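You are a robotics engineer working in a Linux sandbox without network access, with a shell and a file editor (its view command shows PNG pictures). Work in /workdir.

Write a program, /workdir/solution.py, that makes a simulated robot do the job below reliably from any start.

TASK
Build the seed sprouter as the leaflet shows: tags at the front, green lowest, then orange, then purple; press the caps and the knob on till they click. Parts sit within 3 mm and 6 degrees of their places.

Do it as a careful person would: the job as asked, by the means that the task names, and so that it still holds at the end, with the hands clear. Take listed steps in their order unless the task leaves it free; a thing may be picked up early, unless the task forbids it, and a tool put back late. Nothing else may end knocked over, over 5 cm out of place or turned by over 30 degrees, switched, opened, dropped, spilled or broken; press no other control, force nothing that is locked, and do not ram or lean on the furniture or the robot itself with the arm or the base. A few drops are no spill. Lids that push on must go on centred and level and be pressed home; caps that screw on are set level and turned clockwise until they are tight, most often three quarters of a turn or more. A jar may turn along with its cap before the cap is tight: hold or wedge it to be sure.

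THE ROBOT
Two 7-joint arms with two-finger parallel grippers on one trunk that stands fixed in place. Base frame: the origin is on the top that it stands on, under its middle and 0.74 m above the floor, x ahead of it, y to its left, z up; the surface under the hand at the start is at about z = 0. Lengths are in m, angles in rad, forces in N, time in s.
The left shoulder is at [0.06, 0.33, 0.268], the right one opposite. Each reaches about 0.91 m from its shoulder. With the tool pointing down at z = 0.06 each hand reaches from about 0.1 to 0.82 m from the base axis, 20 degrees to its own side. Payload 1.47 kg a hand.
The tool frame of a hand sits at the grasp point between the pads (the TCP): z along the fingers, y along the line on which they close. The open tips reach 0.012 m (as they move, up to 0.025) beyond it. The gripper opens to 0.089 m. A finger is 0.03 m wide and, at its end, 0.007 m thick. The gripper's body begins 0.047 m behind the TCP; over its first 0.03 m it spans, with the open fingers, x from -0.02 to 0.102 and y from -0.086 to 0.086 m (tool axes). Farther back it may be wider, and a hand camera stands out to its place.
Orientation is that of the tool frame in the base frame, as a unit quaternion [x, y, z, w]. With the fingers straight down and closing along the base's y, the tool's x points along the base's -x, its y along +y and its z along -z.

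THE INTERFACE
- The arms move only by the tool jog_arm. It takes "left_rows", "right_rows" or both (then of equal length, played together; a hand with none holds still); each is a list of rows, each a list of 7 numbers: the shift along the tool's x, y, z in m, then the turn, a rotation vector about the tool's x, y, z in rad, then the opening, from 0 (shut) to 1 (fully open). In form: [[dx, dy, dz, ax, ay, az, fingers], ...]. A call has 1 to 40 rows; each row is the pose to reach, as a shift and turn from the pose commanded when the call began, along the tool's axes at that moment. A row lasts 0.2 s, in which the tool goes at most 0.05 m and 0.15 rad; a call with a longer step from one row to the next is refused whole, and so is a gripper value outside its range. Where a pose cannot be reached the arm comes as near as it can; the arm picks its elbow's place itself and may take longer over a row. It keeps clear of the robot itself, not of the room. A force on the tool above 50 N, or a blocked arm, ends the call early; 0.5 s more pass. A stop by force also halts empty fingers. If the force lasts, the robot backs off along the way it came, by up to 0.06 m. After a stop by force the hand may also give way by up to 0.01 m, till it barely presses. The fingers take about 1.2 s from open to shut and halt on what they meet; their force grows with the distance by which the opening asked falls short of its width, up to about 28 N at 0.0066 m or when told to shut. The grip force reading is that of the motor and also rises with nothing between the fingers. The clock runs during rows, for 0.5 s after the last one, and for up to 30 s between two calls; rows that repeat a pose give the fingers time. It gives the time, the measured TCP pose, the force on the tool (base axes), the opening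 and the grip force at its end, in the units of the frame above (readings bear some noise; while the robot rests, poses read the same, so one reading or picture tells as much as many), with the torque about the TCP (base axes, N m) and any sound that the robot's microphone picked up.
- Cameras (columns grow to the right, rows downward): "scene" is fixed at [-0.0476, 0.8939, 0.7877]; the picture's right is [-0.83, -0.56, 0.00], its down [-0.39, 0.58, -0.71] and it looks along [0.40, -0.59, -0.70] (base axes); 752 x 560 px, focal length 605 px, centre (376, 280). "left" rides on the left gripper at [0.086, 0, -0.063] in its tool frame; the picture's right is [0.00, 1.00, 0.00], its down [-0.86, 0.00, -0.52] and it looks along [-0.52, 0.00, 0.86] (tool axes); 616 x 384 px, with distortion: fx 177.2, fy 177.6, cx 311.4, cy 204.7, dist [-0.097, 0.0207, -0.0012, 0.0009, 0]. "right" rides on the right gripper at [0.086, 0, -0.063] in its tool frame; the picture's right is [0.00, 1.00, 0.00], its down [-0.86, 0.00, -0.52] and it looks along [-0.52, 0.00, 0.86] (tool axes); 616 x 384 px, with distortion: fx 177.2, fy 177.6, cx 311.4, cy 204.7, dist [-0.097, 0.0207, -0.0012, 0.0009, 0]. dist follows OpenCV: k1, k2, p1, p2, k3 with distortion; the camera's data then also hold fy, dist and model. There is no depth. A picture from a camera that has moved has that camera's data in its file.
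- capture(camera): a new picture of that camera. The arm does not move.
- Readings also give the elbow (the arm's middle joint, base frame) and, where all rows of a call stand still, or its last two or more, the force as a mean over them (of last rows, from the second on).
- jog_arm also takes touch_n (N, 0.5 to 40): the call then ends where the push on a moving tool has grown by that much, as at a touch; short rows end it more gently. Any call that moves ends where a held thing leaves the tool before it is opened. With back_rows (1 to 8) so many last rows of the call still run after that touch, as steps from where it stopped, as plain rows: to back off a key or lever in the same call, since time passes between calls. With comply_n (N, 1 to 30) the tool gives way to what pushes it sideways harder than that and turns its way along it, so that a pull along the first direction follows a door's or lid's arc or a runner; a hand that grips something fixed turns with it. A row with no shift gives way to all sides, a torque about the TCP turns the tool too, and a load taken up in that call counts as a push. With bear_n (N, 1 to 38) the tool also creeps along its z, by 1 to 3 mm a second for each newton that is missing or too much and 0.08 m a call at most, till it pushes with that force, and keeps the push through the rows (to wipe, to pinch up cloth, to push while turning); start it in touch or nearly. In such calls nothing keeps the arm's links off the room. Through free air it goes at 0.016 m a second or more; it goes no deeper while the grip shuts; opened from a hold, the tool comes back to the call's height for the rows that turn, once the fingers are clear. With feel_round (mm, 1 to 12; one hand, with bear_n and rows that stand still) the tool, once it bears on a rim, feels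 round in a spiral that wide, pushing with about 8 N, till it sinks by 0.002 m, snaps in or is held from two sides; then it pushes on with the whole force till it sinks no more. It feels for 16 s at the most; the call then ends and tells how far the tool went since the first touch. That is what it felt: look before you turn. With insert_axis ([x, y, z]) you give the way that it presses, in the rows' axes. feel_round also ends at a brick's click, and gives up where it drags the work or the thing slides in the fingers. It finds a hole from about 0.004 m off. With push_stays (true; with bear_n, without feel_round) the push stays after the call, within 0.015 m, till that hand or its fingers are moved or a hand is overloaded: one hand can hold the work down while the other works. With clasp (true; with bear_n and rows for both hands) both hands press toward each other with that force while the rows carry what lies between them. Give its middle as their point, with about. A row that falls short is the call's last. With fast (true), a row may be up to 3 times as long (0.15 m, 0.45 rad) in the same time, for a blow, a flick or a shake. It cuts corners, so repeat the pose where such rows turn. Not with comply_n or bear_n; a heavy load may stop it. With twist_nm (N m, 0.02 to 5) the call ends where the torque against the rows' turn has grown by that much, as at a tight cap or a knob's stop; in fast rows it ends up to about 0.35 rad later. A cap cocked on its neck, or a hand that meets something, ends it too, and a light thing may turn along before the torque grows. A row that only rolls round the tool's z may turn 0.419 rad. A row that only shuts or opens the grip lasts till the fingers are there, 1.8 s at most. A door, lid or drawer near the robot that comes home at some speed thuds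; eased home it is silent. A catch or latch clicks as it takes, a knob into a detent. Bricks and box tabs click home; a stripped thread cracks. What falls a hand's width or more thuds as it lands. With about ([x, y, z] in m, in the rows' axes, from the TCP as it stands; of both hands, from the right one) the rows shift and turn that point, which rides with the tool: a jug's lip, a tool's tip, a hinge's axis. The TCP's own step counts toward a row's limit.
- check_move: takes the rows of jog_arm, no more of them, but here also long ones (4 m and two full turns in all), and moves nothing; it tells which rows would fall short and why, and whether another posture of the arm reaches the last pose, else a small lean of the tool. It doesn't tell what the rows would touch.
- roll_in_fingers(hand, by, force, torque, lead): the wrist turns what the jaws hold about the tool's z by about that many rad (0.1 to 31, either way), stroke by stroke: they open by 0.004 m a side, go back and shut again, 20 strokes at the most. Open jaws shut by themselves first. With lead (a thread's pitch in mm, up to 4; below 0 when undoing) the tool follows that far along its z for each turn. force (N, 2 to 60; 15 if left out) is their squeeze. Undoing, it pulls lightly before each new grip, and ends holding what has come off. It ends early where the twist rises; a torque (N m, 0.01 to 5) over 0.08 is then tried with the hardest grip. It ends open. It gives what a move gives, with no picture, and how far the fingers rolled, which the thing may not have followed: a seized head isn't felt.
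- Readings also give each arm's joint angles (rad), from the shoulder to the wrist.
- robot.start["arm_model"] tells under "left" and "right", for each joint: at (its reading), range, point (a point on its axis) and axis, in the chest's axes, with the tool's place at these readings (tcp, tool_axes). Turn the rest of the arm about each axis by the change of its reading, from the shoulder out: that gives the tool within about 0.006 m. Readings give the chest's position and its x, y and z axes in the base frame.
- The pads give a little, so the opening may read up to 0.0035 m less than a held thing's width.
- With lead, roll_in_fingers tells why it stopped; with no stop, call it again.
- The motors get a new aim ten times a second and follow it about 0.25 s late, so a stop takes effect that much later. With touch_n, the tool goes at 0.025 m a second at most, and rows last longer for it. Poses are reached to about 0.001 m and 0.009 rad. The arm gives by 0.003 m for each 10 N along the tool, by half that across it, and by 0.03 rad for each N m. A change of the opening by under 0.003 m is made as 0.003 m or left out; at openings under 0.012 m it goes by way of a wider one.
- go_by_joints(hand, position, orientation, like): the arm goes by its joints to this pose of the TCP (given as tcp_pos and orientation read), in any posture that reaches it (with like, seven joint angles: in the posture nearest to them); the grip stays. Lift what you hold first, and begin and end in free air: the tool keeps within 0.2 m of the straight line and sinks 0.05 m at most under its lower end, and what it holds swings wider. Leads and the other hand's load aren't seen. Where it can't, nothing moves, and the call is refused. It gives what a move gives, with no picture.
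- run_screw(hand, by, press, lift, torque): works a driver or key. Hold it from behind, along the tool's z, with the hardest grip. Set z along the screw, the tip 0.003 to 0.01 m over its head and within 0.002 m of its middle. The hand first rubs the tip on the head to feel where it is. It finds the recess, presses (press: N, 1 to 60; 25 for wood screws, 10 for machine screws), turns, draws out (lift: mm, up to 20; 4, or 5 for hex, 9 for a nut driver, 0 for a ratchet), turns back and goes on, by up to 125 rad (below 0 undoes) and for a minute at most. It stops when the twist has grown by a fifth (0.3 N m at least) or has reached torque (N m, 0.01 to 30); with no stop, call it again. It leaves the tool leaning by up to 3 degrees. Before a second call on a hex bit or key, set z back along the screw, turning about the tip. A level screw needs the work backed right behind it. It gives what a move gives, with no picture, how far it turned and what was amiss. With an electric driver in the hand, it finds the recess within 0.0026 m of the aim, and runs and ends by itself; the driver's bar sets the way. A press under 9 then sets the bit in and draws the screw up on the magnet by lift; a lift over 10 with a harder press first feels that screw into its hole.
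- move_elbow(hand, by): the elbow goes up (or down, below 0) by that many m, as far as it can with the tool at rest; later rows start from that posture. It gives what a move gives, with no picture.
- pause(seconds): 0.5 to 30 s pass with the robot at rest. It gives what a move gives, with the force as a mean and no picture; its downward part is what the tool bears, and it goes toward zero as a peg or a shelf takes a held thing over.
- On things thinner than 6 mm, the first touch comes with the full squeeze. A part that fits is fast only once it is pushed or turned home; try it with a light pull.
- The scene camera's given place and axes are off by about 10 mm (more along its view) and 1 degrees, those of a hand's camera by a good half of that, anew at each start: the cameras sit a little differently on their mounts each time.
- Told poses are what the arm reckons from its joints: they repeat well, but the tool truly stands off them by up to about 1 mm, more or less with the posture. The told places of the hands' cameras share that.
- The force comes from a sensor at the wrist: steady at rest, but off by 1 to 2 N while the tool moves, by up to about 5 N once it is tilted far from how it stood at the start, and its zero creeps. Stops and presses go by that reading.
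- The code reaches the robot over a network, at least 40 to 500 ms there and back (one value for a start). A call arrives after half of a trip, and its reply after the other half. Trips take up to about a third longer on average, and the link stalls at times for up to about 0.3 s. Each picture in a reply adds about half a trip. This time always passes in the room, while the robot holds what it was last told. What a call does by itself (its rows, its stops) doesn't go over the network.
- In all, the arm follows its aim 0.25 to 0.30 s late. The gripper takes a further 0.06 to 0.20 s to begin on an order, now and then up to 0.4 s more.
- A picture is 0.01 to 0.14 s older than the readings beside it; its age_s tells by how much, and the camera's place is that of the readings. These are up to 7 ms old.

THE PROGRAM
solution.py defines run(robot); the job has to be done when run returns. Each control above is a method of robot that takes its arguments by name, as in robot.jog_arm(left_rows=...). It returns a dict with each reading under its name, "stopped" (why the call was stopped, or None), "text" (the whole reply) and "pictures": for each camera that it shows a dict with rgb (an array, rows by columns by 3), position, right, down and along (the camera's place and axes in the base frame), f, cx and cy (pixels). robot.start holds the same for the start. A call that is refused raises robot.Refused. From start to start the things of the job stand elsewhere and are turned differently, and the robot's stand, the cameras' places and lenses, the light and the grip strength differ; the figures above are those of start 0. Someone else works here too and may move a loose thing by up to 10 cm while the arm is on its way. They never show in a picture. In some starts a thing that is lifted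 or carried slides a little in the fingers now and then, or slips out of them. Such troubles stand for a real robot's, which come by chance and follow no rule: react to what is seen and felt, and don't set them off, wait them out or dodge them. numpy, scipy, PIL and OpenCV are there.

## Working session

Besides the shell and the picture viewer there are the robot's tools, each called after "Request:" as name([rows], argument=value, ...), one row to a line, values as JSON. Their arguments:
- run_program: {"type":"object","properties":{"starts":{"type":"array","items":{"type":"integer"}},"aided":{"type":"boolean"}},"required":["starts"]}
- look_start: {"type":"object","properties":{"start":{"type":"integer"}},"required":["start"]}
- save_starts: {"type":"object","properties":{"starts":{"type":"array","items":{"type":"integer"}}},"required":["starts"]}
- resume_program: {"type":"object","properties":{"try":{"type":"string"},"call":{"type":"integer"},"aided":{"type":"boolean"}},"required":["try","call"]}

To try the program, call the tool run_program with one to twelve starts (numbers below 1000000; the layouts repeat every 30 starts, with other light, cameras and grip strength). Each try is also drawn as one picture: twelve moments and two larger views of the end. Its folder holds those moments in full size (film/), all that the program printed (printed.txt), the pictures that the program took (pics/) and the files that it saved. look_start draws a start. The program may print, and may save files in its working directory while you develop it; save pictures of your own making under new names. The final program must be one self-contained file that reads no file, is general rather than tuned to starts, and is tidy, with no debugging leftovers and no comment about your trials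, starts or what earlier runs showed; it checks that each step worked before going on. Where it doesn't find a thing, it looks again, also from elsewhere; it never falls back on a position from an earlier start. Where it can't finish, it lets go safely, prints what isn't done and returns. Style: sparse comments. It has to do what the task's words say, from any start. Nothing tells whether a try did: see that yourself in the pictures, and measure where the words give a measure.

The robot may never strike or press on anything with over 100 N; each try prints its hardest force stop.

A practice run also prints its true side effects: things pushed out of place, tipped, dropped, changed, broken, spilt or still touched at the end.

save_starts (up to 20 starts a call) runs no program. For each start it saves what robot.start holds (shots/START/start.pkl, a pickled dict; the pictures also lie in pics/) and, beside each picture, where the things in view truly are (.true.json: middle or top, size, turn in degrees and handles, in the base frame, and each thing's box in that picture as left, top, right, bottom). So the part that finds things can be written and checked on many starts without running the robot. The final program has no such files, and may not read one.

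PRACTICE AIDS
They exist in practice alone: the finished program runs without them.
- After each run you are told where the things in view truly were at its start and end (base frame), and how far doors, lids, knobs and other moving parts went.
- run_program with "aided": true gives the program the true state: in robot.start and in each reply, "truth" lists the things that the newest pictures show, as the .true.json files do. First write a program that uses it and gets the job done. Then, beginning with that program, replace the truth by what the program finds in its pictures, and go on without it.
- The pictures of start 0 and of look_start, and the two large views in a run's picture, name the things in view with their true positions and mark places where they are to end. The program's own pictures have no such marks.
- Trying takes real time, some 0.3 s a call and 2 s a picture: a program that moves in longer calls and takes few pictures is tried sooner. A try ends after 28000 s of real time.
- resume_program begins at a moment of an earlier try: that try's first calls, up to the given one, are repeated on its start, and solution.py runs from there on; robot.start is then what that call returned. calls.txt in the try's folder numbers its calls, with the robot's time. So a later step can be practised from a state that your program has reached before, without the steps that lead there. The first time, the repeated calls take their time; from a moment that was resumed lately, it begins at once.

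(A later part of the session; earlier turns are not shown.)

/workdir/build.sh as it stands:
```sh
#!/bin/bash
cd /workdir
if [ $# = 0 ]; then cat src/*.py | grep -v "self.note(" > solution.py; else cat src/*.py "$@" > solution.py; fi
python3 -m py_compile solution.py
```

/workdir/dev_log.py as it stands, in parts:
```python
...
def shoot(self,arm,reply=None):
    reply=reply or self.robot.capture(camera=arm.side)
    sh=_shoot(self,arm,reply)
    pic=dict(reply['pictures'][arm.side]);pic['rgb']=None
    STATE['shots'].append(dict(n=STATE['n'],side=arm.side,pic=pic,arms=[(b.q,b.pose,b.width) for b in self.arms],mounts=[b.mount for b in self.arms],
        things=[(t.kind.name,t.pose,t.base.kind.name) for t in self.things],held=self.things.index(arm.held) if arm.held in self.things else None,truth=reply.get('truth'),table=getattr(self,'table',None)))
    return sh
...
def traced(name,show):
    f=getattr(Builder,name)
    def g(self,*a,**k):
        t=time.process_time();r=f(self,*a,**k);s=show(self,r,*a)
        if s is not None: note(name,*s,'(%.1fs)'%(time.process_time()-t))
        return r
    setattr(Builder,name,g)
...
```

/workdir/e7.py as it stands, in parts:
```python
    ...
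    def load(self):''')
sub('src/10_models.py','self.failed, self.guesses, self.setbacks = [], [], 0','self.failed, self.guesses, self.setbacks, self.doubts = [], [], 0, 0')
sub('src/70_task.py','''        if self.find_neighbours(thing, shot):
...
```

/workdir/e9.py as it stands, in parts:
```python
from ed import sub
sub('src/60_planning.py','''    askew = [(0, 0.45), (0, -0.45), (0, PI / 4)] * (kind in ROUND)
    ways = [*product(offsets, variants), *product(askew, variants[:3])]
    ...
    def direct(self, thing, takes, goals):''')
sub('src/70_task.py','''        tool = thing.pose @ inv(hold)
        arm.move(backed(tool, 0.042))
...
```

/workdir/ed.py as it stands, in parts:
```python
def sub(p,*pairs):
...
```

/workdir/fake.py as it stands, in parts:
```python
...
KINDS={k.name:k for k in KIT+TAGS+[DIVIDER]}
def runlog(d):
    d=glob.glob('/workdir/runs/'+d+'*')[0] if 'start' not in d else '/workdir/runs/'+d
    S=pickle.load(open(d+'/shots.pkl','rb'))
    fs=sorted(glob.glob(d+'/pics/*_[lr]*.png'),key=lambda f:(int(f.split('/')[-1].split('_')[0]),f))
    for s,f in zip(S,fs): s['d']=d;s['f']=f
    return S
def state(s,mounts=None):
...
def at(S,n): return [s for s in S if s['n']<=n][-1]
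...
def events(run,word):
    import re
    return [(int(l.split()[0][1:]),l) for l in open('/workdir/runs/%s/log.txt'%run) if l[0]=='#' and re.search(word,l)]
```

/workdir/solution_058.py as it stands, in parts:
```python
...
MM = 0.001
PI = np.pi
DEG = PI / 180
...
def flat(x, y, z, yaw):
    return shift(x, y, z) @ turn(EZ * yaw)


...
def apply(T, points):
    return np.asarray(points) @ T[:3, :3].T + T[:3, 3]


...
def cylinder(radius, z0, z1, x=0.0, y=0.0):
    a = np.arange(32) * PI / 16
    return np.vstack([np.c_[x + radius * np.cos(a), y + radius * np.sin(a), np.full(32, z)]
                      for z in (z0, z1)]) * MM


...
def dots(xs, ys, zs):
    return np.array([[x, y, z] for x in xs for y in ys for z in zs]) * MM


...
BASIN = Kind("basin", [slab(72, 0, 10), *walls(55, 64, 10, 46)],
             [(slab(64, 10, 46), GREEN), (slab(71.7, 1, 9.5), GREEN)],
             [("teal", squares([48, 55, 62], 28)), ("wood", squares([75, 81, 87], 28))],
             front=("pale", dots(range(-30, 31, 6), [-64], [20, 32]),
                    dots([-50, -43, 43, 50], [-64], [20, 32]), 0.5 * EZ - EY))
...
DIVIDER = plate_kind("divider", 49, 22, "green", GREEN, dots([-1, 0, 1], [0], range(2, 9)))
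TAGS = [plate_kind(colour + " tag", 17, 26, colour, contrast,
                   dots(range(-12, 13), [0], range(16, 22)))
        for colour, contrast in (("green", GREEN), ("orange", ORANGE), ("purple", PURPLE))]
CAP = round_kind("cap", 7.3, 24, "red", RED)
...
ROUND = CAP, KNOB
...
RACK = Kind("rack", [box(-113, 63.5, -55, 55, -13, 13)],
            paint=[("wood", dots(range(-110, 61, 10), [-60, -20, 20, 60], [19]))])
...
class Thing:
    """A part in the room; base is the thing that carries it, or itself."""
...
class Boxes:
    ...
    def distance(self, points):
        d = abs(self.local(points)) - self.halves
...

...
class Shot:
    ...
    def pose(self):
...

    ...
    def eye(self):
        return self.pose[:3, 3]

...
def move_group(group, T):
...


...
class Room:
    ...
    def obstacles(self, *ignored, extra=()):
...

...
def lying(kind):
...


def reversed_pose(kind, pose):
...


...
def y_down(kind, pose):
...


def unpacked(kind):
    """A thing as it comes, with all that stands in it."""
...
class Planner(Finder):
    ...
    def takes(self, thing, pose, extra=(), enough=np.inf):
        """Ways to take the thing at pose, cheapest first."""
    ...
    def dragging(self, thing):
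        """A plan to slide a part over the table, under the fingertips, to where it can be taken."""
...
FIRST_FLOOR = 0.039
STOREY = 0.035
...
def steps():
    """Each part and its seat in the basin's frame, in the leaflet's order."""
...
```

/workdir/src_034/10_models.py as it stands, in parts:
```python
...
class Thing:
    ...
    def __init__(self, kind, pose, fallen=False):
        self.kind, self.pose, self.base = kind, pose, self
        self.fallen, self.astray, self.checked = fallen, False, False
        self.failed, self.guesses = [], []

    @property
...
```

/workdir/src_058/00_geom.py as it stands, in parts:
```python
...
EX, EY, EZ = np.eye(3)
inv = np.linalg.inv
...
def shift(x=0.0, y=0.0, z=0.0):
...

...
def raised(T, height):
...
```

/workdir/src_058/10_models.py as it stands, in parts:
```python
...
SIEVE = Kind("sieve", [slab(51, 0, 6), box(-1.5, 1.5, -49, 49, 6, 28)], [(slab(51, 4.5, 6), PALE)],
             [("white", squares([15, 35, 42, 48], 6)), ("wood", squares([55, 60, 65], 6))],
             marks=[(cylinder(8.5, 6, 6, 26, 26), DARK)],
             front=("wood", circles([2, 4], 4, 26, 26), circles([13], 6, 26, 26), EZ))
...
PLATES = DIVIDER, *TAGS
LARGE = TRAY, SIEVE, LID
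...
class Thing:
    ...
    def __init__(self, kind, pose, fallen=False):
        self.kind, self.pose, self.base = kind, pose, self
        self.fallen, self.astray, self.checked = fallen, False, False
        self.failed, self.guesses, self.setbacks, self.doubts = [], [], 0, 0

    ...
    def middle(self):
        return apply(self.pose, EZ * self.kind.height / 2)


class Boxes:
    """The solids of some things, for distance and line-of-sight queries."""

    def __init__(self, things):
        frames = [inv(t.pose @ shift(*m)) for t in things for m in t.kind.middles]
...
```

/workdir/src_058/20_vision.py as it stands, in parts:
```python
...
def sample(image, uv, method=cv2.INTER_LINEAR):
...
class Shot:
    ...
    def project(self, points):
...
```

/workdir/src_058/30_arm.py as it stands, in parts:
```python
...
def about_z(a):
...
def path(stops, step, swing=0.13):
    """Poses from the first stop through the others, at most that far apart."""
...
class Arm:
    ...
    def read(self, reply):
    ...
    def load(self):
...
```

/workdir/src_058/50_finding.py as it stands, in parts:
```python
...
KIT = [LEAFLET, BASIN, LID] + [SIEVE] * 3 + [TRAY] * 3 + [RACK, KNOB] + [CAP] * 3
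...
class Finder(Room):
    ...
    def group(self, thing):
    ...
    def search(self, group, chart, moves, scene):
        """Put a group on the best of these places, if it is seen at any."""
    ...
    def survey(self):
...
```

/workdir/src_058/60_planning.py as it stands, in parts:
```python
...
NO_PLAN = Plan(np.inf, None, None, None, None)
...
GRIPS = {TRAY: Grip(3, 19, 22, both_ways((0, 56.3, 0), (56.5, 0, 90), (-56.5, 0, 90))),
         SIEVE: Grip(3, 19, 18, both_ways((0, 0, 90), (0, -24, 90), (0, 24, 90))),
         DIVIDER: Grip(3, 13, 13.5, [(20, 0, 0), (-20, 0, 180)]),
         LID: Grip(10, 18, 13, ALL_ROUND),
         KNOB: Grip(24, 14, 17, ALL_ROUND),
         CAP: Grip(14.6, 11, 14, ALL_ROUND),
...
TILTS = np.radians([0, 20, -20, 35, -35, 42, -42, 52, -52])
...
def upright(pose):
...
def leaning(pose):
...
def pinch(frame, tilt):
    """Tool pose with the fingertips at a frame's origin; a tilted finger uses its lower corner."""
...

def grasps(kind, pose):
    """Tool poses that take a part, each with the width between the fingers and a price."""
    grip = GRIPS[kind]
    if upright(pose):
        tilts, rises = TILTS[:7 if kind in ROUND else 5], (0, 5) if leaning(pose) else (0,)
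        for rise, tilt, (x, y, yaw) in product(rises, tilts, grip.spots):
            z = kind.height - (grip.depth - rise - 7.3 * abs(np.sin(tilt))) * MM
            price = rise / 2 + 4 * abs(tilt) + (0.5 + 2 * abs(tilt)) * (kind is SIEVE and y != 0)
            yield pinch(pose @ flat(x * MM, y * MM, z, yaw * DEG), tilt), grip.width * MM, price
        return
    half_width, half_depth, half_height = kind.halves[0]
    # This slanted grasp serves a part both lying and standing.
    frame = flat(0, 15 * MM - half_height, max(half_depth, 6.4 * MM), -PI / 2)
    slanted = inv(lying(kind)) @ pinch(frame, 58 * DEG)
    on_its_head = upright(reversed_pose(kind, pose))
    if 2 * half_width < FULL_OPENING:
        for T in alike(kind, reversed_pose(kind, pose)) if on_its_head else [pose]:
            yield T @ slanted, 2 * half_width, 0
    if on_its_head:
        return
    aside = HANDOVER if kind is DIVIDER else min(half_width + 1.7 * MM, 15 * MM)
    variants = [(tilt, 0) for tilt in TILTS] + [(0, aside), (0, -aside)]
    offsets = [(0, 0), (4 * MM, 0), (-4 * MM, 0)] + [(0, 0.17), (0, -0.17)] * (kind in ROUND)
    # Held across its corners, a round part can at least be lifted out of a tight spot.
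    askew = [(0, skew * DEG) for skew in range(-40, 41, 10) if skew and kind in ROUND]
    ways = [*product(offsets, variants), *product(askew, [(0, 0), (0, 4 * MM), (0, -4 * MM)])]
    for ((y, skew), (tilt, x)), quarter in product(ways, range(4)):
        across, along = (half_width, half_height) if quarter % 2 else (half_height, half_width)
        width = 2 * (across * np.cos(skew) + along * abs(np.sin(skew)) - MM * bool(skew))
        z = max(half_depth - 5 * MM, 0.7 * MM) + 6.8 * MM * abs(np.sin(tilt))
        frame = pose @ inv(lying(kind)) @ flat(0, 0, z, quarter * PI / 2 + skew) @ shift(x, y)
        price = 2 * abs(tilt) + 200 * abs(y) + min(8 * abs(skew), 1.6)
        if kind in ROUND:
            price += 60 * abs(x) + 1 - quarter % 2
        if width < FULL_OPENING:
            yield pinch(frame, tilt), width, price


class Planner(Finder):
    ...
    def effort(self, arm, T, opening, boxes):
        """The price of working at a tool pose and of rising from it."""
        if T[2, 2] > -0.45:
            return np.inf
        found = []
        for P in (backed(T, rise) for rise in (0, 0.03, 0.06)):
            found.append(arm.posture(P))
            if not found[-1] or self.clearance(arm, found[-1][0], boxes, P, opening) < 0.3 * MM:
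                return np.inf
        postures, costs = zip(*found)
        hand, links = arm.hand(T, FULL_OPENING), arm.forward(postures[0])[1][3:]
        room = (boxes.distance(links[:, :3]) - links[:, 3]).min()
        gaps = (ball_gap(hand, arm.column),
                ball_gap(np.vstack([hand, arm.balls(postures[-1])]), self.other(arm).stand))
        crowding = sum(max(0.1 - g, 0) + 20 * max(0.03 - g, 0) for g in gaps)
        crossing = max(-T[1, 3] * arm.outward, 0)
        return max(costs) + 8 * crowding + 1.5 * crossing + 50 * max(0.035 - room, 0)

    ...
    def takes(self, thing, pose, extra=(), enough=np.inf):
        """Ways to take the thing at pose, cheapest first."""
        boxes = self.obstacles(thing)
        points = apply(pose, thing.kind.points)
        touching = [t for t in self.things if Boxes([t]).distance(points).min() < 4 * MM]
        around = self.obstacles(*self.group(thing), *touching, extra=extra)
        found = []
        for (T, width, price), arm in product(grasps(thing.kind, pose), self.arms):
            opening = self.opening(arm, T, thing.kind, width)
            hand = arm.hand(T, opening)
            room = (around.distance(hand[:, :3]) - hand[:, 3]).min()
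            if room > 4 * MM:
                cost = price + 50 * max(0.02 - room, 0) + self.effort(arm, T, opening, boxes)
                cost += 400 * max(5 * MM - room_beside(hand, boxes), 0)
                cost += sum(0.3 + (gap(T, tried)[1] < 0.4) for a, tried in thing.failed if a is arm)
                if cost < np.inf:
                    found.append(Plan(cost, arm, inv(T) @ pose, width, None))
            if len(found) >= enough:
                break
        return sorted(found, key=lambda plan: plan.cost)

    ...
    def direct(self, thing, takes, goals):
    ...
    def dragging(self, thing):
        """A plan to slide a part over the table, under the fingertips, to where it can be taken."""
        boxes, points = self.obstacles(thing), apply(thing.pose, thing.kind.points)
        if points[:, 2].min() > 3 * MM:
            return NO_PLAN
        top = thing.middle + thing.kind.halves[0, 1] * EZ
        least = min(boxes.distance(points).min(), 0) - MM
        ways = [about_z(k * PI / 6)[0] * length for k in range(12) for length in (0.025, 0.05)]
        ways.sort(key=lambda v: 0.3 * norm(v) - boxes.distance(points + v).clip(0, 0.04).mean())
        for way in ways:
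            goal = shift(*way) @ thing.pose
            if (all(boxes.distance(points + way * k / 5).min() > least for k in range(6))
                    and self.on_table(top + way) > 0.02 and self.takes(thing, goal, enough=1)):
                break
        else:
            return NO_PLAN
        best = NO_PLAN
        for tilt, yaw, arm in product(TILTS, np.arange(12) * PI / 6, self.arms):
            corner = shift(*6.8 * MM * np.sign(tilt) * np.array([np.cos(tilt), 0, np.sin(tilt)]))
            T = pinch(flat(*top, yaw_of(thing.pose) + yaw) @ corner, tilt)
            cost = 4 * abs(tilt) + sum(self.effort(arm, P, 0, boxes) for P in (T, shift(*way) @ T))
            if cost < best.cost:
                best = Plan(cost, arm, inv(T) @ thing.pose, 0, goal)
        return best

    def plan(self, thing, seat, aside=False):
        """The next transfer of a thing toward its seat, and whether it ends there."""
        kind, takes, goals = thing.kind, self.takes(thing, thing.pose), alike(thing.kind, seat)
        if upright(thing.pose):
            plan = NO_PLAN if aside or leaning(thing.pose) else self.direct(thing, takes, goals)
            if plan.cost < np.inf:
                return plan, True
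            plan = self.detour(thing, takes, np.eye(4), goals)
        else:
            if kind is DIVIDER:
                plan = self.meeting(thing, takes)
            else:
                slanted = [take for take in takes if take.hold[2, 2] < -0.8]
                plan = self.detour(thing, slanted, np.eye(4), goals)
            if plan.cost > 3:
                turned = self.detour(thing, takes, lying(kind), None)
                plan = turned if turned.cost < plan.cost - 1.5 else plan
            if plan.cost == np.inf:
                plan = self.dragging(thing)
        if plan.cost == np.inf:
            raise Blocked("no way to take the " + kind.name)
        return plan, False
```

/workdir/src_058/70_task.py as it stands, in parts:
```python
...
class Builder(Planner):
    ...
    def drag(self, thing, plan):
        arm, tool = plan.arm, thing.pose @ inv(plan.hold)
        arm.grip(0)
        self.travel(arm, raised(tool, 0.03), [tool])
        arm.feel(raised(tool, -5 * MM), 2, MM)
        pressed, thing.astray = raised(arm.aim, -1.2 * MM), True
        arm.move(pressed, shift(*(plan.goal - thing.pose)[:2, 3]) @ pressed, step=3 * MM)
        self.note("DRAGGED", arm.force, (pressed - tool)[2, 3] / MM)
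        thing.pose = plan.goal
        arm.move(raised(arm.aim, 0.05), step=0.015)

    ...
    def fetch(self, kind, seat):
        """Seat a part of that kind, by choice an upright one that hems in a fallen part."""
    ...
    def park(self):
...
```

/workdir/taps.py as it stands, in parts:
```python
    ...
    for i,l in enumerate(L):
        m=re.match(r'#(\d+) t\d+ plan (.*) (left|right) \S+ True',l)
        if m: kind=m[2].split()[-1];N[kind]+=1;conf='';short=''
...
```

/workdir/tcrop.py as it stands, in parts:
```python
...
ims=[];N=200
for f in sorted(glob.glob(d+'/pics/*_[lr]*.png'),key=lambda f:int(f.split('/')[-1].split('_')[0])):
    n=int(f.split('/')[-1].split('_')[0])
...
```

View /workdir/v/b.png

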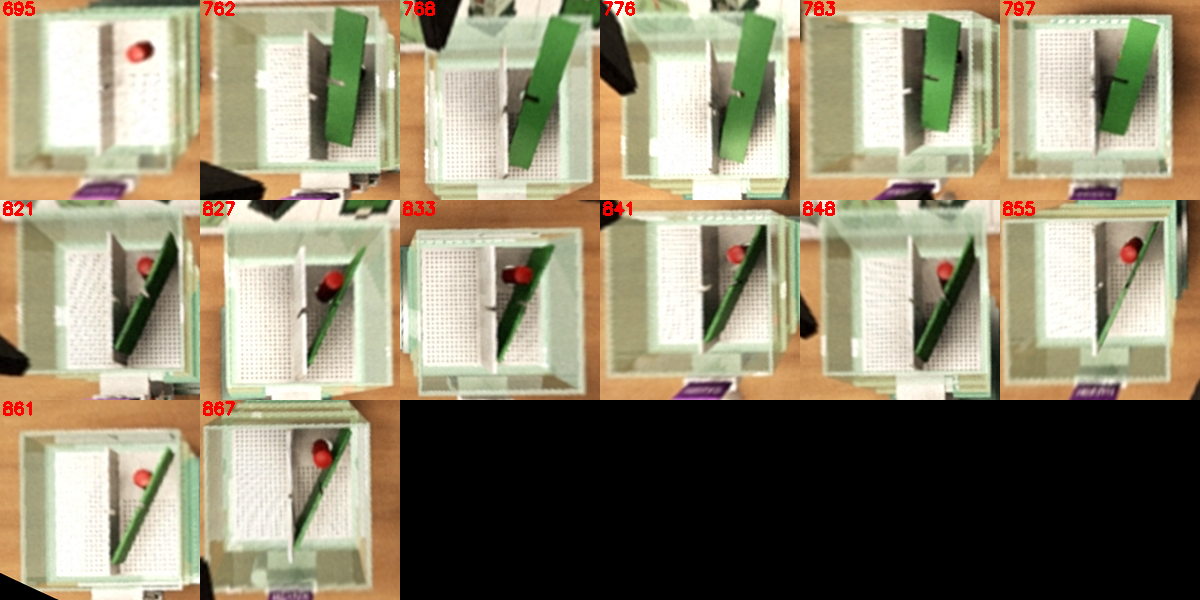

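View /workdir/v/a.png

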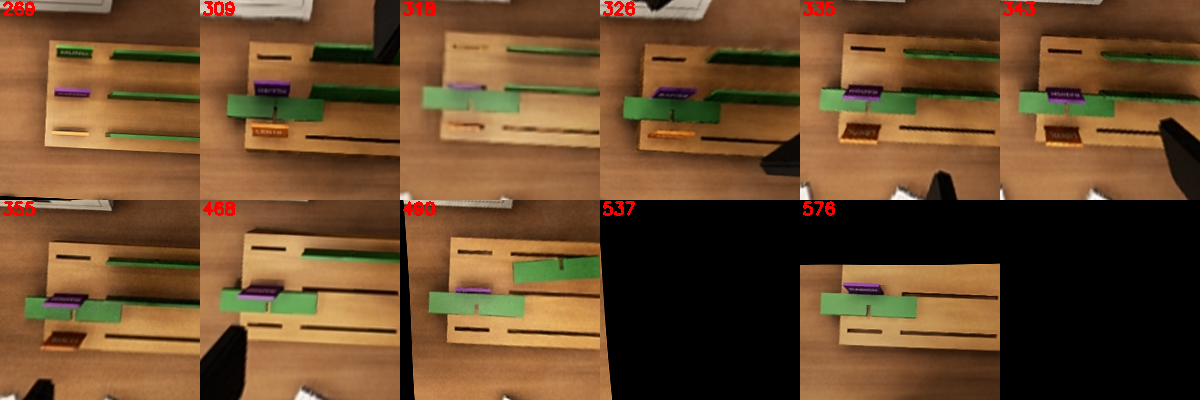

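```bash
cd /workdir
cat > tbench.py <<'E'
from thold import *
import fake,copy
from multiprocessing import Pool
S=runlog('051_start177')
W0,_=state(S[30]);W0.note=lambda *a:None
def world(level,upto,plates,rng,bp=None,rp=None):
    W=W0
    for a in W.arms: a.held=None
    basin=Thing(BASIN,flat(.41,rng.uniform(-.05,.2),0,rng.uniform(-PI,PI)) if bp is None else bp)
    W.things=[basin];st=list(steps())
    for k,s in st[:5*level+upto]:
        t=Thing(k,basin.pose@s);t.base=basin;W.things.append(t)
    g=unpacked(RACK);move_group(g,flat(.48,basin.pose[1,3]-.38,0,rng.uniform(-115,-65)*DEG) if rp is None else rp)
    W.things+=[g[0]]+[g[1+i] for i in plates]
    return W,basin,g,basin.pose@st[5*level+upto][1]
def dense(kind): 
    h=kind.halves[0]/MM
    if kind in ROUND: return np.vstack([cylinder(h[0],z,z)[:32:2] for z in np.linspace(0,24,7)])
    return dots(np.linspace(-h[0],h[0],40),[-h[1],h[1]],np.linspace(0,2*h[2],12))
def place(W,kind,att,frame,rx,ry,z,rng):
    B=W.obstacles();P=dense(kind)
    while True:
        T=frame@flat(rng.uniform(*rx)*MM,rng.uniform(*ry)*MM,z,rng.uniform(-PI,PI))@att
        if B.distance(apply(T,P)).min()>-1e-4: break
    t=Thing(kind,y_down(kind,T),True);W.things.append(t);return t
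def case(a):
    name,i,sb=a;rng=np.random.default_rng(i);level=int(rng.integers(3));kn,where=name.split('/')
    kind={'tag':TAGS[level],'div':DIVIDER,'cap':CAP}[kn];upto={'tag':3,'div':4,'cap':2}[kn]
    nd=3-level-(kn=='div');pl=list(rng.permutation(3)[:nd])+[3+k for k in range(level+(kn!='cap'),3)]
    W,basin,g,seat=world(level,upto,pl,rng)
    z=FIRST_FLOOR+level*STOREY+.010
    if where=='tray': t=place(W,kind,lying(kind),basin.pose,(-50,50),(-50,50),z,rng)
    if where=='stand': t=place(W,kind,np.eye(4),basin.pose,(-50,50),(-50,50),z,rng)
    if where=='head': t=place(W,kind,reversed_pose(kind,np.eye(4)),basin.pose,(-50,50),(-50,50),z,rng)
    if where in('board','next'): t=place(W,kind,lying(kind),g[0].pose,(-105,55),(-50,50),.013,rng)
    if where=='next':
        r=[]
        for o in W.things:
            if o.base is g[0] is not o: o.setbacks=sb;r.append(bool(W.takes(o,o.pose,enough=1)))
        return 'T' if all(r) else '-'
    t.setbacks=0
    if W.takes(t,t.pose,enough=1): return 'T'
    t.setbacks=sb
    if sb and W.takes(t,t.pose,enough=1): return 't'
    return 'd' if W.dragging(t).cost<np.inf else '-'
if __name__=='__main__':
    sb=int(sys.argv[1])
    for name in sys.argv[2:] or 'tag/tray div/tray div/stand div/head cap/tray cap/stand tag/board div/board div/next cap/board'.split():
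        t=time.time()
        with Pool(2) as p: r=''.join(p.map(case,[(name,i,sb) for i in range(40)]))
        print('%-10s'%name,r,r.count('-'),'%.0fs'%(time.time()-t),flush=True)
E
OMP_NUM_THREADS=1 OPENBLAS_NUM_THREADS=1 timeout 550 python3 tbench.py 0
```

```text
tag/tray   -TT-TT--TTT----T-TT------T-T--T--T-T-T-T 23 2s
div/tray   --------TT-T-T---T-T--------T-----T----- 32 18s
div/stand  T-TTT----TTTTT-T-T-TTTT-T---TTTT-TTT-TT- 15 3s
div/head   ---------------------------------------- 40 3s
cap/tray   TT---T-TTTT-TT-T-T--TT-TTT---TT-T-T---T- 19 5s
cap/stand  -TT----T----T---T--T-------------TT-T-T- 30 3s
tag/board  TTTTTTTTTTTTTT-TTTTTTTTTTTTTTTTTTTTTTTTT 1 0s
div/board  TTTTTTTTTTTTTT-TTTTTTTTTTTTTTTTTTTTTTTTT 1 0s
div/next   TTTTTTTTTTTTTT-TTTTTTTTTTTTTTTTTTTTTTTTT 1 0s
cap/board  TTTTTTTTTTT-TTTTTTTTTTTTTTT-TTTTTT--TTTT 4 1s
```

```bash
cd /workdir && python3 - <<'E'
from ed import sub
sub('src/10_models.py','''        return apply(self.pose, EZ * self.kind.height / 2)
''','''        return apply(self.pose, EZ * self.kind.height / 2)

    @property
    def stubborn(self):
        """After several setbacks with a small part, every other try makes do with less."""
        return self.kind not in LARGE and self.setbacks > 2 and self.setbacks % 2 == 0
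''','self.failed, self.guesses, self.setbacks, self.doubts = [], [], 0, 0','self.failed, self.guesses = [], []\n        self.setbacks = self.doubts = self.drags = 0')
sub('src/60_planning.py','''def grasps(kind, pose):
    """Tool poses that take a part, each with the width between the fingers and a price."""
    grip = GRIPS[kind]
    if upright(pose):
        tilts, rises = TILTS[:7 if kind in ROUND else 5], (0, 5) if leaning(pose) else (0,)
        for rise, tilt, (x, y, yaw) in product(rises, tilts, grip.spots):
            z = kind.height - (grip.depth - rise - 7.3 * abs(np.sin(tilt))) * MM
            price = rise / 2 + 4 * abs(tilt) + (0.5 + 2 * abs(tilt)) * (kind is SIEVE and y != 0)
            yield pinch(pose @ flat(x * MM, y * MM, z, yaw * DEG), tilt), grip.width * MM, price
        return
    half_width''','''def off_centre(half):
    """Places for the fingers all along a side of that half length."""
    return np.linspace(-1, 1, 2 * int(half / 0.006) + 3) * (half + 2 * MM)


def standing_grasps(kind, pose, makeshift):
    """Tool poses that take a part, each with the width between the fingers and a price."""
    grip, spots = GRIPS[kind], GRIPS[kind].spots
    if makeshift:
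        spots = [(*about_z(yaw * DEG)[:2, 0] * x / MM, yaw) for x in off_centre(kind.halves[0, 0])
                 for yaw in range(0, 360, 15 if kind in ROUND else 180)]
    rises = (0, 5) if makeshift or leaning(pose) else (0,)
    for rise, tilt, (x, y, yaw) in product(rises, TILTS[:7 if kind in ROUND else 5], spots):
        z = kind.height - (grip.depth - rise - 7.3 * abs(np.sin(tilt))) * MM
        price = rise / 2 + 4 * abs(tilt) + (0.5 + 2 * abs(tilt)) * (kind is SIEVE and y != 0)
        price += makeshift * np.hypot(x, y) * MM / kind.radius
        yield pinch(pose @ flat(x * MM, y * MM, z, yaw * DEG), tilt), grip.width * MM, price


def lying_grasps(kind, pose, makeshift):
    half_width''',
'''    for ((y, skew), (tilt, x)), quarter in product(ways, range(4)):
''','''    if makeshift:
        ways += product(offsets + askew, product(TILTS[:5], off_centre(half_width)))
    for ((y, skew), (tilt, x)), quarter in product(ways, range(4)):
''',
'''            price += 60 * abs(x) + 1 - quarter % 2
''','''            price += 60 * abs(x) + 1 - quarter % 2
        price += 40 * max(abs(x) - aside, 0)
''',
'''        found = []
        for (T, width, price), arm in product(grasps(thing.kind, pose), self.arms):
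''','''        grasps = standing_grasps if upright(pose) else lying_grasps
        makeshift, found = thing.stubborn and pose is thing.pose, []
        for (T, width, price), arm in product(grasps(thing.kind, pose, makeshift), self.arms):
''','            if room > 4 * MM:\n','            if room > (0 if makeshift else 4 * MM):\n',
'''        if points[:, 2].min() > 3 * MM:
            return NO_PLAN
''','''        # What the part lies on might come along, so there it gets only a few short pulls.
        carried = points[:, 2].min() > 3 * MM
        if carried and not (thing.stubborn and thing.drags < 3):
            return NO_PLAN
''','''        ways = [about_z(k * PI / 6)[0] * length for k in range(12) for length in (0.025, 0.05)]
''','''        ways = [about_z(k * PI / 6)[0] * length for k in range(12)
                for length in ([0.015] if carried else [0.025, 0.05])]
''','''            plan = NO_PLAN if aside or leaning(thing.pose) else self.direct(thing, takes, goals)
''','''            regrasp = aside or thing.stubborn or leaning(thing.pose)
            plan = NO_PLAN if regrasp else self.direct(thing, takes, goals)
''')
sub('src/70_task.py','''        pressed, thing.astray = raised(arm.aim, -1.2 * MM), True
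''','''        pressed = raised(arm.aim, -1.2 * MM)
        thing.astray, thing.drags = True, thing.drags + 1
''')
sub('tbench.py','def place(W,kind,att,frame,rx,ry,z,rng):','def place(W,kind,att,frame,rx,ry,z,rng,a=PI):','z,rng.uniform(-PI,PI))@att','z,rng.uniform(-a,a)+PI*rng.integers(2))@att',"        if B.distance(apply(T,P)).min()>-1e-4: break","        if B.distance(apply(T,P)).min()>-1e-4 and (a==PI or len(W.group(W.things[-1]))<2 or Boxes([o for o in W.things if o.kind in PLATES]).distance(apply(T,P)).min()<.004): break",",.013,rng)",",.013,rng,.3)")
E
OMP_NUM_THREADS=1 OPENBLAS_NUM_THREADS=1 timeout 570 python3 tbench.py 4 tag/tray div/tray div/stand cap/stand tag/board div/board div/next cap/board cap/tray
```

```text
tag/tray   dTTtTTT-Tdtddd-TT-TTT--tTT-tdtTddTdTTdtT 6 18s
div/tray   TdtddtdTTdddtTd-TtdT-Ttd-Td-dtTd-dTd-ddd 6 45s
div/stand  TTTTtdTtdTtTT-TTttTTTtTtTTd-TTtTTTTTTTTt 2 8s
cap/stand  ttTttttTttt-TtTtTttT-ttttttttttttTTtttTt 2 9s
tag/board  TTTTTT-TTTTTTTtTTTTTTTTdTTTtTTtTTTTTTttT 1 3s
div/board  TTTTTTTTTTTttTTTTTTTTTTtTTTTTTTTTTTtTtTT 0 1s
div/next   TTTTTTTTTTTTTTTTTTTTTTTTTTTTTTTTTTTTTTTT 0 1s
cap/board  TTTTTTtTTTTTTTTTTTTTTTTTTTTTTTtTTTTTTTTT 0 2s
cap/tray   TTtTTTdTTTTTTTTTTtttTtTTTTT-ddTtTttTTdTd 1 20s
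```

```bash
cd /workdir && cat > dev_only_survey.py <<'E'

def _run(robot):
    W=Builder(robot);W.survey();W.shoot(W.arms[0])
    pickle.dump(robot.start,open('start.pkl','wb'))
E
cat > dev_state.py <<'E'

import glob
RES=eval(open('/workdir/resume.txt').read())
traced('close_on',lambda s,r,arm,t,w:(w*1000,arm.width*1000))
traced('plan',lambda s,r,t,*a:('stubborn',t.stubborn,'hold',inv(r[0].hold)[:3,3]*1000,'tilt',np.arccos(-(t.pose@inv(r[0].hold))[2,2])/DEG))
def _run(robot):
    d='/workdir/runs/'+RES['survey'];s=pickle.load(open(d+'/shots.pkl','rb'))[-1]
    st=pickle.load(open(d+'/start.pkl','rb'));pics=st['pictures'];st.update(robot.start);st['pictures']=pics;robot.start=st
    W=Builder(robot);K={k.name:k for k in KIT+TAGS+[DIVIDER]}
    for a,m in zip(W.arms,s['mounts']): a.mount=m
    W.things=[Thing(K[n],p) for n,p,b in s['things']];W.table=s['table']
    for t,(n,p,b) in zip(W.things,s['things']):
        if b!=n: t.base=next(x for x in W.things if x.kind.name==b)
    todo=list(steps());rack=next(t for t in W.things if t.kind is RACK)
    def loose(kind): return next(t for t in W.things if t.kind is kind and t.base is not W.basin)
    def lost(kind,x,y):
        t=loose(kind);t.pose,t.base,t.astray,t.setbacks=shift(x,y),t,True,1;return t
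    for kind,seat in todo[:RES['done']]:
        t=loose(kind);t.pose,t.base=W.basin.pose@seat,W.basin;W.things.sort(key=lambda x:x is t)
    todo=todo[RES['done']:]
    exec(RES['code'],{**globals(),**locals()})
    for kind,seat in todo[:RES.get('steps',9)]: W.fetch(kind,seat)
    W.park()
E
./build.sh dev_log.py dev_only_survey.py
```

```text
(no output)
```

Request:
run_program(starts=[230,256], aided=true)

```text
start 230: the program ran to its end; ended at 91 s after 41 calls; force stops 0; side effects: none; picture: runs/060_start230/film.png
truly, at the start (base frame, m): sprouter basin middle [0.41, -0.05, 0.023], turned -90.0 degrees; sprouting tray middle [0.236, 0.116, 0.021], turned -109.0 degrees; seed sieve middle [0.162, -0.186, 0.014], turned -61.0 degrees; sieve divider middle [0.52, -0.438, 0.017], turned -88.0 degrees; mung tag middle [0.596, -0.348, 0.019], turned -88.0 degrees; sprouting tray middle [0.489, 0.121, 0.021], turned -89.0 degrees; seed sieve middle [0.506, -0.197, 0.014], turned -93.0 degrees; sieve divider middle [0.559, -0.436, 0.017], turned -88.0 degrees; lentil tag middle [0.516, -0.351, 0.019], turned -88.0 degrees; seed sieve middle [0.312, -0.311, 0.014], turned -75.0 degrees; sieve divider middle [0.599, -0.435, 0.017], turned -88.0 degrees; radish tag middle [0.556, -0.349, 0.019], turned -88.0 degrees; sprouting tray middle [0.347, 0.337, 0.021], turned -20.0 degrees; sprouter lid middle [0.511, 0.27, 0.013], turned 93.0 degrees; siphon cap middle [0.284, -0.034, 0.008], turned 117.0 degrees; siphon cap middle [0.331, -0.155, 0.008], turned -142.0 degrees
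truly, at the end (base frame, m): sprouter basin middle [0.41, -0.05, 0.023], turned -90.0 degrees; sprouting tray middle [0.236, 0.116, 0.021], turned -109.0 degrees; seed sieve middle [0.162, -0.186, 0.014], turned -61.0 degrees; sieve divider middle [0.52, -0.438, 0.017], turned -88.0 degrees; mung tag middle [0.596, -0.348, 0.019], turned -88.0 degrees; sprouting tray middle [0.489, 0.121, 0.021], turned -89.0 degrees; seed sieve middle [0.506, -0.197, 0.014], turned -93.0 degrees; sieve divider middle [0.559, -0.436, 0.017], turned -88.0 degrees; lentil tag middle [0.516, -0.351, 0.019], turned -88.0 degrees; seed sieve middle [0.312, -0.311, 0.014], turned -75.0 degrees; sieve divider middle [0.599, -0.435, 0.017], turned -88.0 degrees; radish tag middle [0.556, -0.349, 0.019], turned -88.0 degrees; sprouting tray middle [0.347, 0.337, 0.021], turned -20.0 degrees; sprouter lid middle [0.511, 0.27, 0.013], turned 93.0 degrees; siphon cap middle [0.284, -0.034, 0.008], turned 117.0 degrees; siphon cap middle [0.331, -0.155, 0.008], turned -142.0 degrees

start 256: the program ran to its end; ended at 104 s after 43 calls; force stops 0; side effects: none; picture: runs/060_start256/film.png
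truly, at the start (base frame, m): sprouter basin middle [0.399, 0.141, 0.023], turned -85.0 degrees; sprouting tray middle [0.331, 0.322, 0.021], turned -14.0 degrees; seed sieve middle [0.291, -0.014, 0.014], turned 102.0 degrees; sieve divider middle [0.417, -0.203, 0.017], turned -93.0 degrees; mung tag middle [0.501, -0.12, 0.019], turned -93.0 degrees; sprouting tray middle [0.498, 0.346, 0.021], turned -93.0 degrees; seed sieve middle [0.465, -0.015, 0.014], turned -90.0 degrees; sieve divider middle [0.457, -0.205, 0.017], turned -93.0 degrees; lentil tag middle [0.421, -0.116, 0.019], turned -93.0 degrees; seed sieve middle [0.279, -0.171, 0.014], turned -119.0 degrees; sieve divider middle [0.497, -0.207, 0.017], turned -93.0 degrees; radish tag middle [0.461, -0.118, 0.019], turned -93.0 degrees; sprouting tray middle [0.297, 0.501, 0.021], turned -94.0 degrees; sprouter lid middle [0.586, 0.523, 0.013], turned 99.0 degrees; siphon cap middle [0.211, 0.256, 0.008], turned 44.0 degrees; siphon cap middle [0.199, 0.075, 0.008], turned 101.0 degrees
truly, at the end (base frame, m): sprouter basin middle [0.399, 0.141, 0.023], turned -85.0 degrees; sprouting tray middle [0.331, 0.322, 0.021], turned -14.0 degrees; seed sieve middle [0.291, -0.014, 0.014], turned 102.0 degrees; sieve divider middle [0.417, -0.203, 0.017], turned -93.0 degrees; mung tag middle [0.501, -0.12, 0.019], turned -93.0 degrees; sprouting tray middle [0.498, 0.346, 0.021], turned -93.0 degrees; seed sieve middle [0.465, -0.015, 0.014], turned -90.0 degrees; sieve divider middle [0.457, -0.205, 0.017], turned -93.0 degrees; lentil tag middle [0.421, -0.116, 0.019], turned -93.0 degrees; seed sieve middle [0.279, -0.171, 0.014], turned -119.0 degrees; sieve divider middle [0.497, -0.207,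 0.017], turned -93.0 degrees; radish tag middle [0.461, -0.118, 0.019], turned -93.0 degrees; sprouting tray middle [0.297, 0.501, 0.021], turned -94.0 degrees; sprouter lid middle [0.586, 0.523, 0.013], turned 99.0 degrees; siphon cap middle [0.211, 0.256, 0.008], turned 44.0 degrees; siphon cap middle [0.199, 0.075, 0.008], turned 101.0 degrees
```

```bash
cd /workdir && echo "dict(survey='060_start230',done=14,steps=1,code='lost(DIVIDER,.41,-.05)')" > resume.txt && ./build.sh dev_log.py dev_state.py; grep -v "^ *$" runs/059_start230/calls.txt | sed -n 690,765p | awk '{printf "%s %s %s|", $1,$2,substr($4,1,1)}'
```

```text
690 1499.8 j|691 1499.9 c|692 1501.1 j|693 1503.9 j|694 1505.5 j|695 1507.0 j|696 1508.4 j|697 1509.9 j|698 1514.4 j|699 1516.1 j|700 1518.0 j|701 1520.1 j|702 1520.2 c|703 1525.8 j|704 1525.9 c|705 1529.5 j|706 1529.6 c|707 1533.2 j|708 1533.3 c|709 1536.8 j|710 1537.0 c|711 1554.3 j|712 1559.3 j|713 1559.5 c|714 1564.1 j|715 1567.7 j|716 1567.8 c|717 1574.3 j|718 1574.5 c|719 1578.2 j|720 1578.3 c|721 1582.3 j|722 1582.4 c|723 1586.2 j|724 1586.3 c|725 1605.0 j|726 1608.5 j|727 1608.6 c|728 1620.5 j|729 1620.6 c|730 1622.6 j|731 1622.7 c|732 1623.9 j|733 1626.9 j|734 1628.2 j|735 1630.0 j|736 1644.6 j|737 1649.0 j|738 1649.1 c|739 1651.9 j|740 1652.0 c|741 1653.2 j|742 1656.3 j|743 1657.8 j|744 1659.6 j|745 1679.4 j|746 1688.0 j|747 1691.9 j|748 1692.0 c|749 1694.1 j|750 1694.2 c|751 1695.4 j|752 1698.3 j|753 1700.1 j|754 1701.7 j|755 1702.8 j|756 1704.7 j|757 1708.4 j|758 1711.8 j|759 1712.0 c|760 1716.6 j|761 1716.7 c|762 1720.3 j|763 1720.4 c|764 1724.0 j|765 1724.1 c|
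```

Request:
resume_program(try="059_start230", call=810, aided=true)

```text
start 230: the program ran to its end; ended at 2758 s after 388 calls; force stops 0; side effects: none; picture: runs/061_start230/film.png
truly, at the start (base frame, m): sprouter basin middle [0.41, -0.05, 0.023], turned -90.0 degrees; sprouting tray middle [0.236, 0.116, 0.021], turned -109.0 degrees; seed sieve middle [0.162, -0.186, 0.014], turned -61.0 degrees; sieve divider middle [0.52, -0.438, 0.017], turned -88.0 degrees; mung tag middle [0.596, -0.348, 0.019], turned -88.0 degrees; sprouting tray middle [0.489, 0.121, 0.021], turned -89.0 degrees; seed sieve middle [0.506, -0.197, 0.014], turned -93.0 degrees; sieve divider middle [0.559, -0.436, 0.017], turned -88.0 degrees; lentil tag middle [0.516, -0.351, 0.019], turned -88.0 degrees; seed sieve middle [0.312, -0.311, 0.014], turned -75.0 degrees; sieve divider middle [0.599, -0.435, 0.017], turned -88.0 degrees; radish tag middle [0.556, -0.349, 0.019], turned -88.0 degrees; sprouting tray middle [0.347, 0.337, 0.021], turned -20.0 degrees; sprouter lid middle [0.511, 0.27, 0.013], turned 93.0 degrees; siphon cap middle [0.284, -0.034, 0.008], turned 117.0 degrees; siphon cap middle [0.331, -0.155, 0.008], turned -142.0 degrees
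truly, at the end (base frame, m): sprouter basin middle [0.41, -0.05, 0.023], turned -90.0 degrees; sprouting tray middle [0.398, -0.049, 0.095], turned -90.0 degrees; seed sieve middle [0.411, -0.05, 0.127], turned -90.0 degrees; mung tag middle [0.332, -0.05, 0.064], turned -90.0 degrees; sprouting tray middle [0.397, -0.05, 0.06], turned -90.0 degrees; seed sieve middle [0.41, -0.049, 0.057], turned -90.0 degrees; lentil tag middle [0.332, -0.05, 0.099], turned -90.0 degrees; seed sieve middle [0.411, -0.05, 0.092], turned -90.0 degrees; sieve divider middle [0.411, -0.049, 0.13], turned 90.0 degrees; radish tag middle [0.333, -0.05, 0.134], turned -90.0 degrees; sprouting tray middle [0.398, -0.049, 0.13], turned -90.0 degrees; sprouter lid middle [0.511, 0.27, 0.013], turned 93.0 degrees; siphon cap middle [0.437, -0.075, 0.126], turned 79.0 degrees; lid knob middle [0.248, -0.013, 0.012], turned -70.0 degrees; slotted parts board middle [0.555, -0.418, 0.007], turned -88.0 degrees
Setback: no way to take the divider.
Setback: no way to take the divider.
Setback: no way to take the divider.
Setback: the fingers met something above the divider.
Setback: no way to take the divider.
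Setback: the fingers met something above the divider.
Setback: the fingers met something above the divider.
Setback: the divider does not go in.
Setback: the fingers met something above the divider.
Setback: the fingers met something above the divider.
Setback: the fingers met something above the divider.
Setback: the divider does not go in.
Setback: the fingers met something above the divider.
Setback: the divider left the fingers.
Setback: the fingers met something above the divider.
```

```bash
cd /workdir && grep -v "rate\|looks\|overlook\|plan (\|FELL\|go_by\|short\|'touch_n': 3.5" runs/061_start230/log.txt | cut -c1-150 | head -90
```

```text
#10 t1857 EXAMINE 4 0.813
#10 t1857 find_part [414. -74. 130.] tilt 0 err [-0.  1. -0.] true tilt 180 (3.8s)
#10 t1857 TROUBLE no way to take the divider
#20 t1878 EXAMINE 4 0.876
#20 t1878 find_part [414. -75. 130.] tilt 0 err [-0.  0. -0.] true tilt 180 (6.1s)
#20 t1878 TROUBLE no way to take the divider
#20 t1878 TROUBLE no way to take the divider
#20 t1878 plan stubborn True hold [-5.67 -0.   33.5 ] tilt 0.0 (1.8s)
#20 t1878 plan divider right 2.171 False [0.2 0.  0. ]
#22 t1889 seen 1.421 0.0
#24 t1893 refine divider 0.861 [ 0.   -0.56 -1.37]
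#26 t1897     jog_arm right {'touch_n': 6} pos [407.1 -71.5 157.1] F [0.3, -0.4, 0.4] w 0.016 stopped in row 11 (right hand): TOUCH
#26 t1897 TROUBLE the fingers met something above the divider
#38 t1919 EXAMINE 4 0.847
#38 t1919 find_part [413. -73. 130.] tilt 0 err [-1.  0. -0.] true tilt 180 (6.0s)
#38 t1919 TROUBLE no way to take the divider
#38 t1919 plan stubborn True hold [ 3.27  0.   36.95] tilt 35.0 (1.5s)
#38 t1919 plan divider right 4.188 False [0.2 0.  0. ]
#40 t1928 seen 0.669 0.0
#42 t1933 refine divider 0.846 [ 0.   -0.59  3.78]
#44 t1938     jog_arm right {'touch_n': 6} pos [416.1 -74.3 155.6] F [0.3, 0.0, 0.3] w 0.016 
#45 t1939 close_on 3.0 2.8 (0.0s)
#50 t1952     jog_arm right {'touch_n': 5} pos [202.1   3.   37.5] F [0.5, -0.2, 0.8] w 0.003 stopped in row 19 (right hand): TOUCH
#50 t1952 down 0.2
#52 t1955 plan stubborn False hold [20.   0.  33.5] tilt 0.0 (0.1s)
#52 t1955 plan divider left 0.11 True [ 0.41 -0.05  0.12]
#55 t1969 seen 0.699 0.001
#59 t1982 refine divider 0.964 [-0.    0.42 -2.53]
#61 t1986     jog_arm left {'touch_n': 6} pos [210.   17.7  49.6] F [0.2, 0.0, 1.3] w 0.016 stopped in row 9 (left hand): TOUCH
#61 t1986 TROUBLE the fingers met something above the divider
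#63 t1989 plan stubborn False hold [20.   0.  33.5] tilt 0.0 (0.1s)
#63 t1989 plan divider right 0.039 True [ 0.41 -0.05  0.12]
#66 t2000 seen 0.574 0.001
#68 t2005 refine divider 0.921 [ 0.   -0.32 -0.07]
#70 t2010     jog_arm right {'touch_n': 6} pos [209.5  18.3  41.3] F [0.5, -0.2, 1.3] w 0.016 stopped in row 11 (right hand): TOUCH
#70 t2010 TROUBLE the fingers met something above the divider
#86 t2054 EXAMINE 4 1.067
#86 t2054 find_part [201.   1.  11.] tilt 0 err [-209.   50.  -49.] true tilt 0 (6.3s)
#86 t2054 plan stubborn False hold [-20.   -0.   33.5] tilt 0.0 (0.1s)
#86 t2054 plan divider left 0.434 True [ 0.41 -0.05  0.12]
#88 t2061 seen 0.476 0.0
#90 t2064 refine divider 0.966 [0.   0.33 5.09]
#92 t2068     jog_arm left {'touch_n': 6} pos [190.7 -17.1  33.9] F [-0.1, 0.3, 0.3] w 0.016 
#93 t2070 close_on 3.0 2.8 (0.0s)
#97 t2076 refine basin 0.922 [-0.6   0.61 -0.27]
#112 t2106 refine basin 0.939 [-0.04 -0.38  0.25]
#141 t2168 TROUBLE the divider does not go in
#145 t2181     jog_arm left {'touch_n': 5} pos [218.    9.8  41.2] F [0.1, -0.1, 0.6] w 0.003 stopped in row 15 (left hand): TOUCH
#145 t2181 down 7.4
#147 t2184 plan stubborn False hold [-20.   -0.   33.5] tilt 0.0 (0.1s)
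#147 t2184 plan divider right 0.336 True [ 0.41 -0.05  0.12]
#150 t2196 seen 1.184 0.0
#152 t2200 refine divider 0.92 [-0.   -0.21  5.17]
#154 t2204     jog_arm right {'touch_n': 6} pos [218.   11.6  48.6] F [-0.1, -0.1, 0.1] w 0.016 stopped in row 9 (right hand): TOUCH
#154 t2204 TROUBLE the fingers met something above the divider
#156 t2207 plan stubborn True hold [-0.   0.  33.5] tilt 0.0 (3.9s)
#156 t2207 plan divider left 1.218 False [0.2 0.  0. ]
#159 t2222 seen 1.597 0.0
#161 t2226 refine divider 0.956 [ 0.   -0.54  0.59]
#163 t2230     jog_arm left {'touch_n': 6} pos [201.7   0.3  33.7] F [-0.4, -0.2, 0.6] w 0.016 
#164 t2232 close_on 3.0 2.8 (0.0s)
#169 t2244     jog_arm left {'touch_n': 5} pos [200.6  -0.7  33.7] F [-0.7, 0.1, 0.9] w 0.003 stopped in row 20 (left hand): TOUCH
#169 t2244 down -0.101
#171 t2247 plan stubborn False hold [20.   0.  33.5] tilt 0.0 (0.1s)
#171 t2247 plan divider right 0.015 True [ 0.41 -0.05  0.12]
#175 t2257 seen 0.686 0.001
#177 t2262 refine divider 0.946 [ 0.   -0.05 -1.11]
#179 t2265     jog_arm right {'touch_n': 6} pos [210.  -16.8  48.5] F [0.3, 0.0, 0.1] w 0.016 stopped in row 9 (right hand): TOUCH
#179 t2265 TROUBLE the fingers met something above the divider
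#181 t2268 plan stubborn False hold [20.   0.  33.5] tilt 0.0 (0.1s)
#181 t2268 plan divider left 0.14 True [ 0.41 -0.05  0.12]
#185 t2279 seen 0.574 0.0
#187 t2284 refine divider 0.939 [-0.   -0.51 -1.2 ]
#189 t2288     jog_arm left {'touch_n': 6} pos [210.2 -17.4  41.7] F [-0.2, 0.0, 0.4] w 0.016 stopped in row 11 (left hand): TOUCH
#189 t2288 TROUBLE the fingers met something above the divider
#203 t2315 EXAMINE 4 1.048
#203 t2315 find_part [200.   0.  11.] tilt 0 err [-0.  0. -0.] true tilt 180 (7.5s)
#203 t2315 plan stubborn False hold [-20.   -0.   33.5] tilt 0.0 (0.1s)
#203 t2315 plan divider right 0.34 True [ 0.41 -0.05  0.12]
#205 t2322 seen 0.607 0.0
#207 t2326 refine divider 0.943 [-0.    0.18  3.45]
#209 t2331     jog_arm right {'touch_n': 6} pos [189.9  16.9  33.6] F [0.6, 0.2, 0.2] w 0.016 
#210 t2332 close_on 3.0 2.8 (0.0s)
#214 t2338 refine basin 0.923 [-0.14 -1.69 -0.81]
#229 t2368 refine basin 0.918 [ 0.18 -0.22 -0.95]
#258 t2430 TROUBLE the divider does not go in
#262 t2442     jog_arm right {'touch_n': 5} pos [217.5  10.1  33.3] F [0.4, -0.1, 0.5] w 0.003 stopped in row 21 (right hand): TOUCH
#262 t2442 down -0.0
#264 t2446 plan stubborn False hold [-20.   -0.   33.5] tilt 0.0 (0.1s)
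#264 t2446 plan divider left 0.408 True [ 0.41 -0.05  0.12]
```

```bash
cd /workdir && cat > ttop2.py <<'E'
from thold import *
import os,re
for d in ['061_start230']+[x.split('/')[-1] for x in sorted(glob.glob('/workdir/runs/05[01]*')+glob.glob('/workdir/runs/04[5-9]*')) if os.path.exists(x+'/pics') and os.path.exists(x+'/shots.pkl')]:
    S=pickle.load(open('runs/'+d+'/shots.pkl','rb'))
    fs=sorted(glob.glob('runs/'+d+'/pics/*_[lr]*.png'),key=lambda f:(int(f.split('/')[-1].split('_')[0]),f))
    if not fs: continue
    for s,f in zip(S[::-1],fs[::-1]): s['d']='/workdir/runs/'+(d if d[:3]!='061' else '060_start230');s['f']=f
    out=[];kind=None
    for n,l in events(d,' plan [a-z]| seen '):
        if ' plan ' in l:
            if 'stubborn' not in l: kind=re.search('plan (.*) (left|right)',l)[1]
            continue
        if 'tag' not in kind and kind!='divider': continue
        i=S.index(at(S,n)) if 0 else max(k for k,s in enumerate(S) if s['n']<=n)
        c=[p for nm,p,b in S[i+1]['things'] if nm==kind==b and p[2,2]>.85] if i+1<len(S) else []
        if not c: continue
        W,sh=state(S[i]);K=KINDS[kind]
        v=[np.mean(sample(sh.image,sh.project(apply(T,K.blank)[None]))@K.bodies[0][1]) for T in (c[0],reversed_pose(K,c[0]))]
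        out.append('%s:%.0f/%.0f'%(kind[:3],*v))
    if out: print(d,*out)
E
python3 ttop2.py
```

```text
061_start230 div:14/5 div:16/4 div:17/6 div:21/15 div:8/-2 div:22/4 div:7/-8 div:22/8 div:22/-15 div:4/-17 div:30/-13 div:4/-6 div:11/-12 div:6/35 div:3/38
048_start185 div:4/45 div:-2/46 div:4/35
051_start183 div:5/21
051_start187 gre:27/20
051_start189 pur:32/20 div:25/53
051_start192 div:-6/36 div:15/55
```

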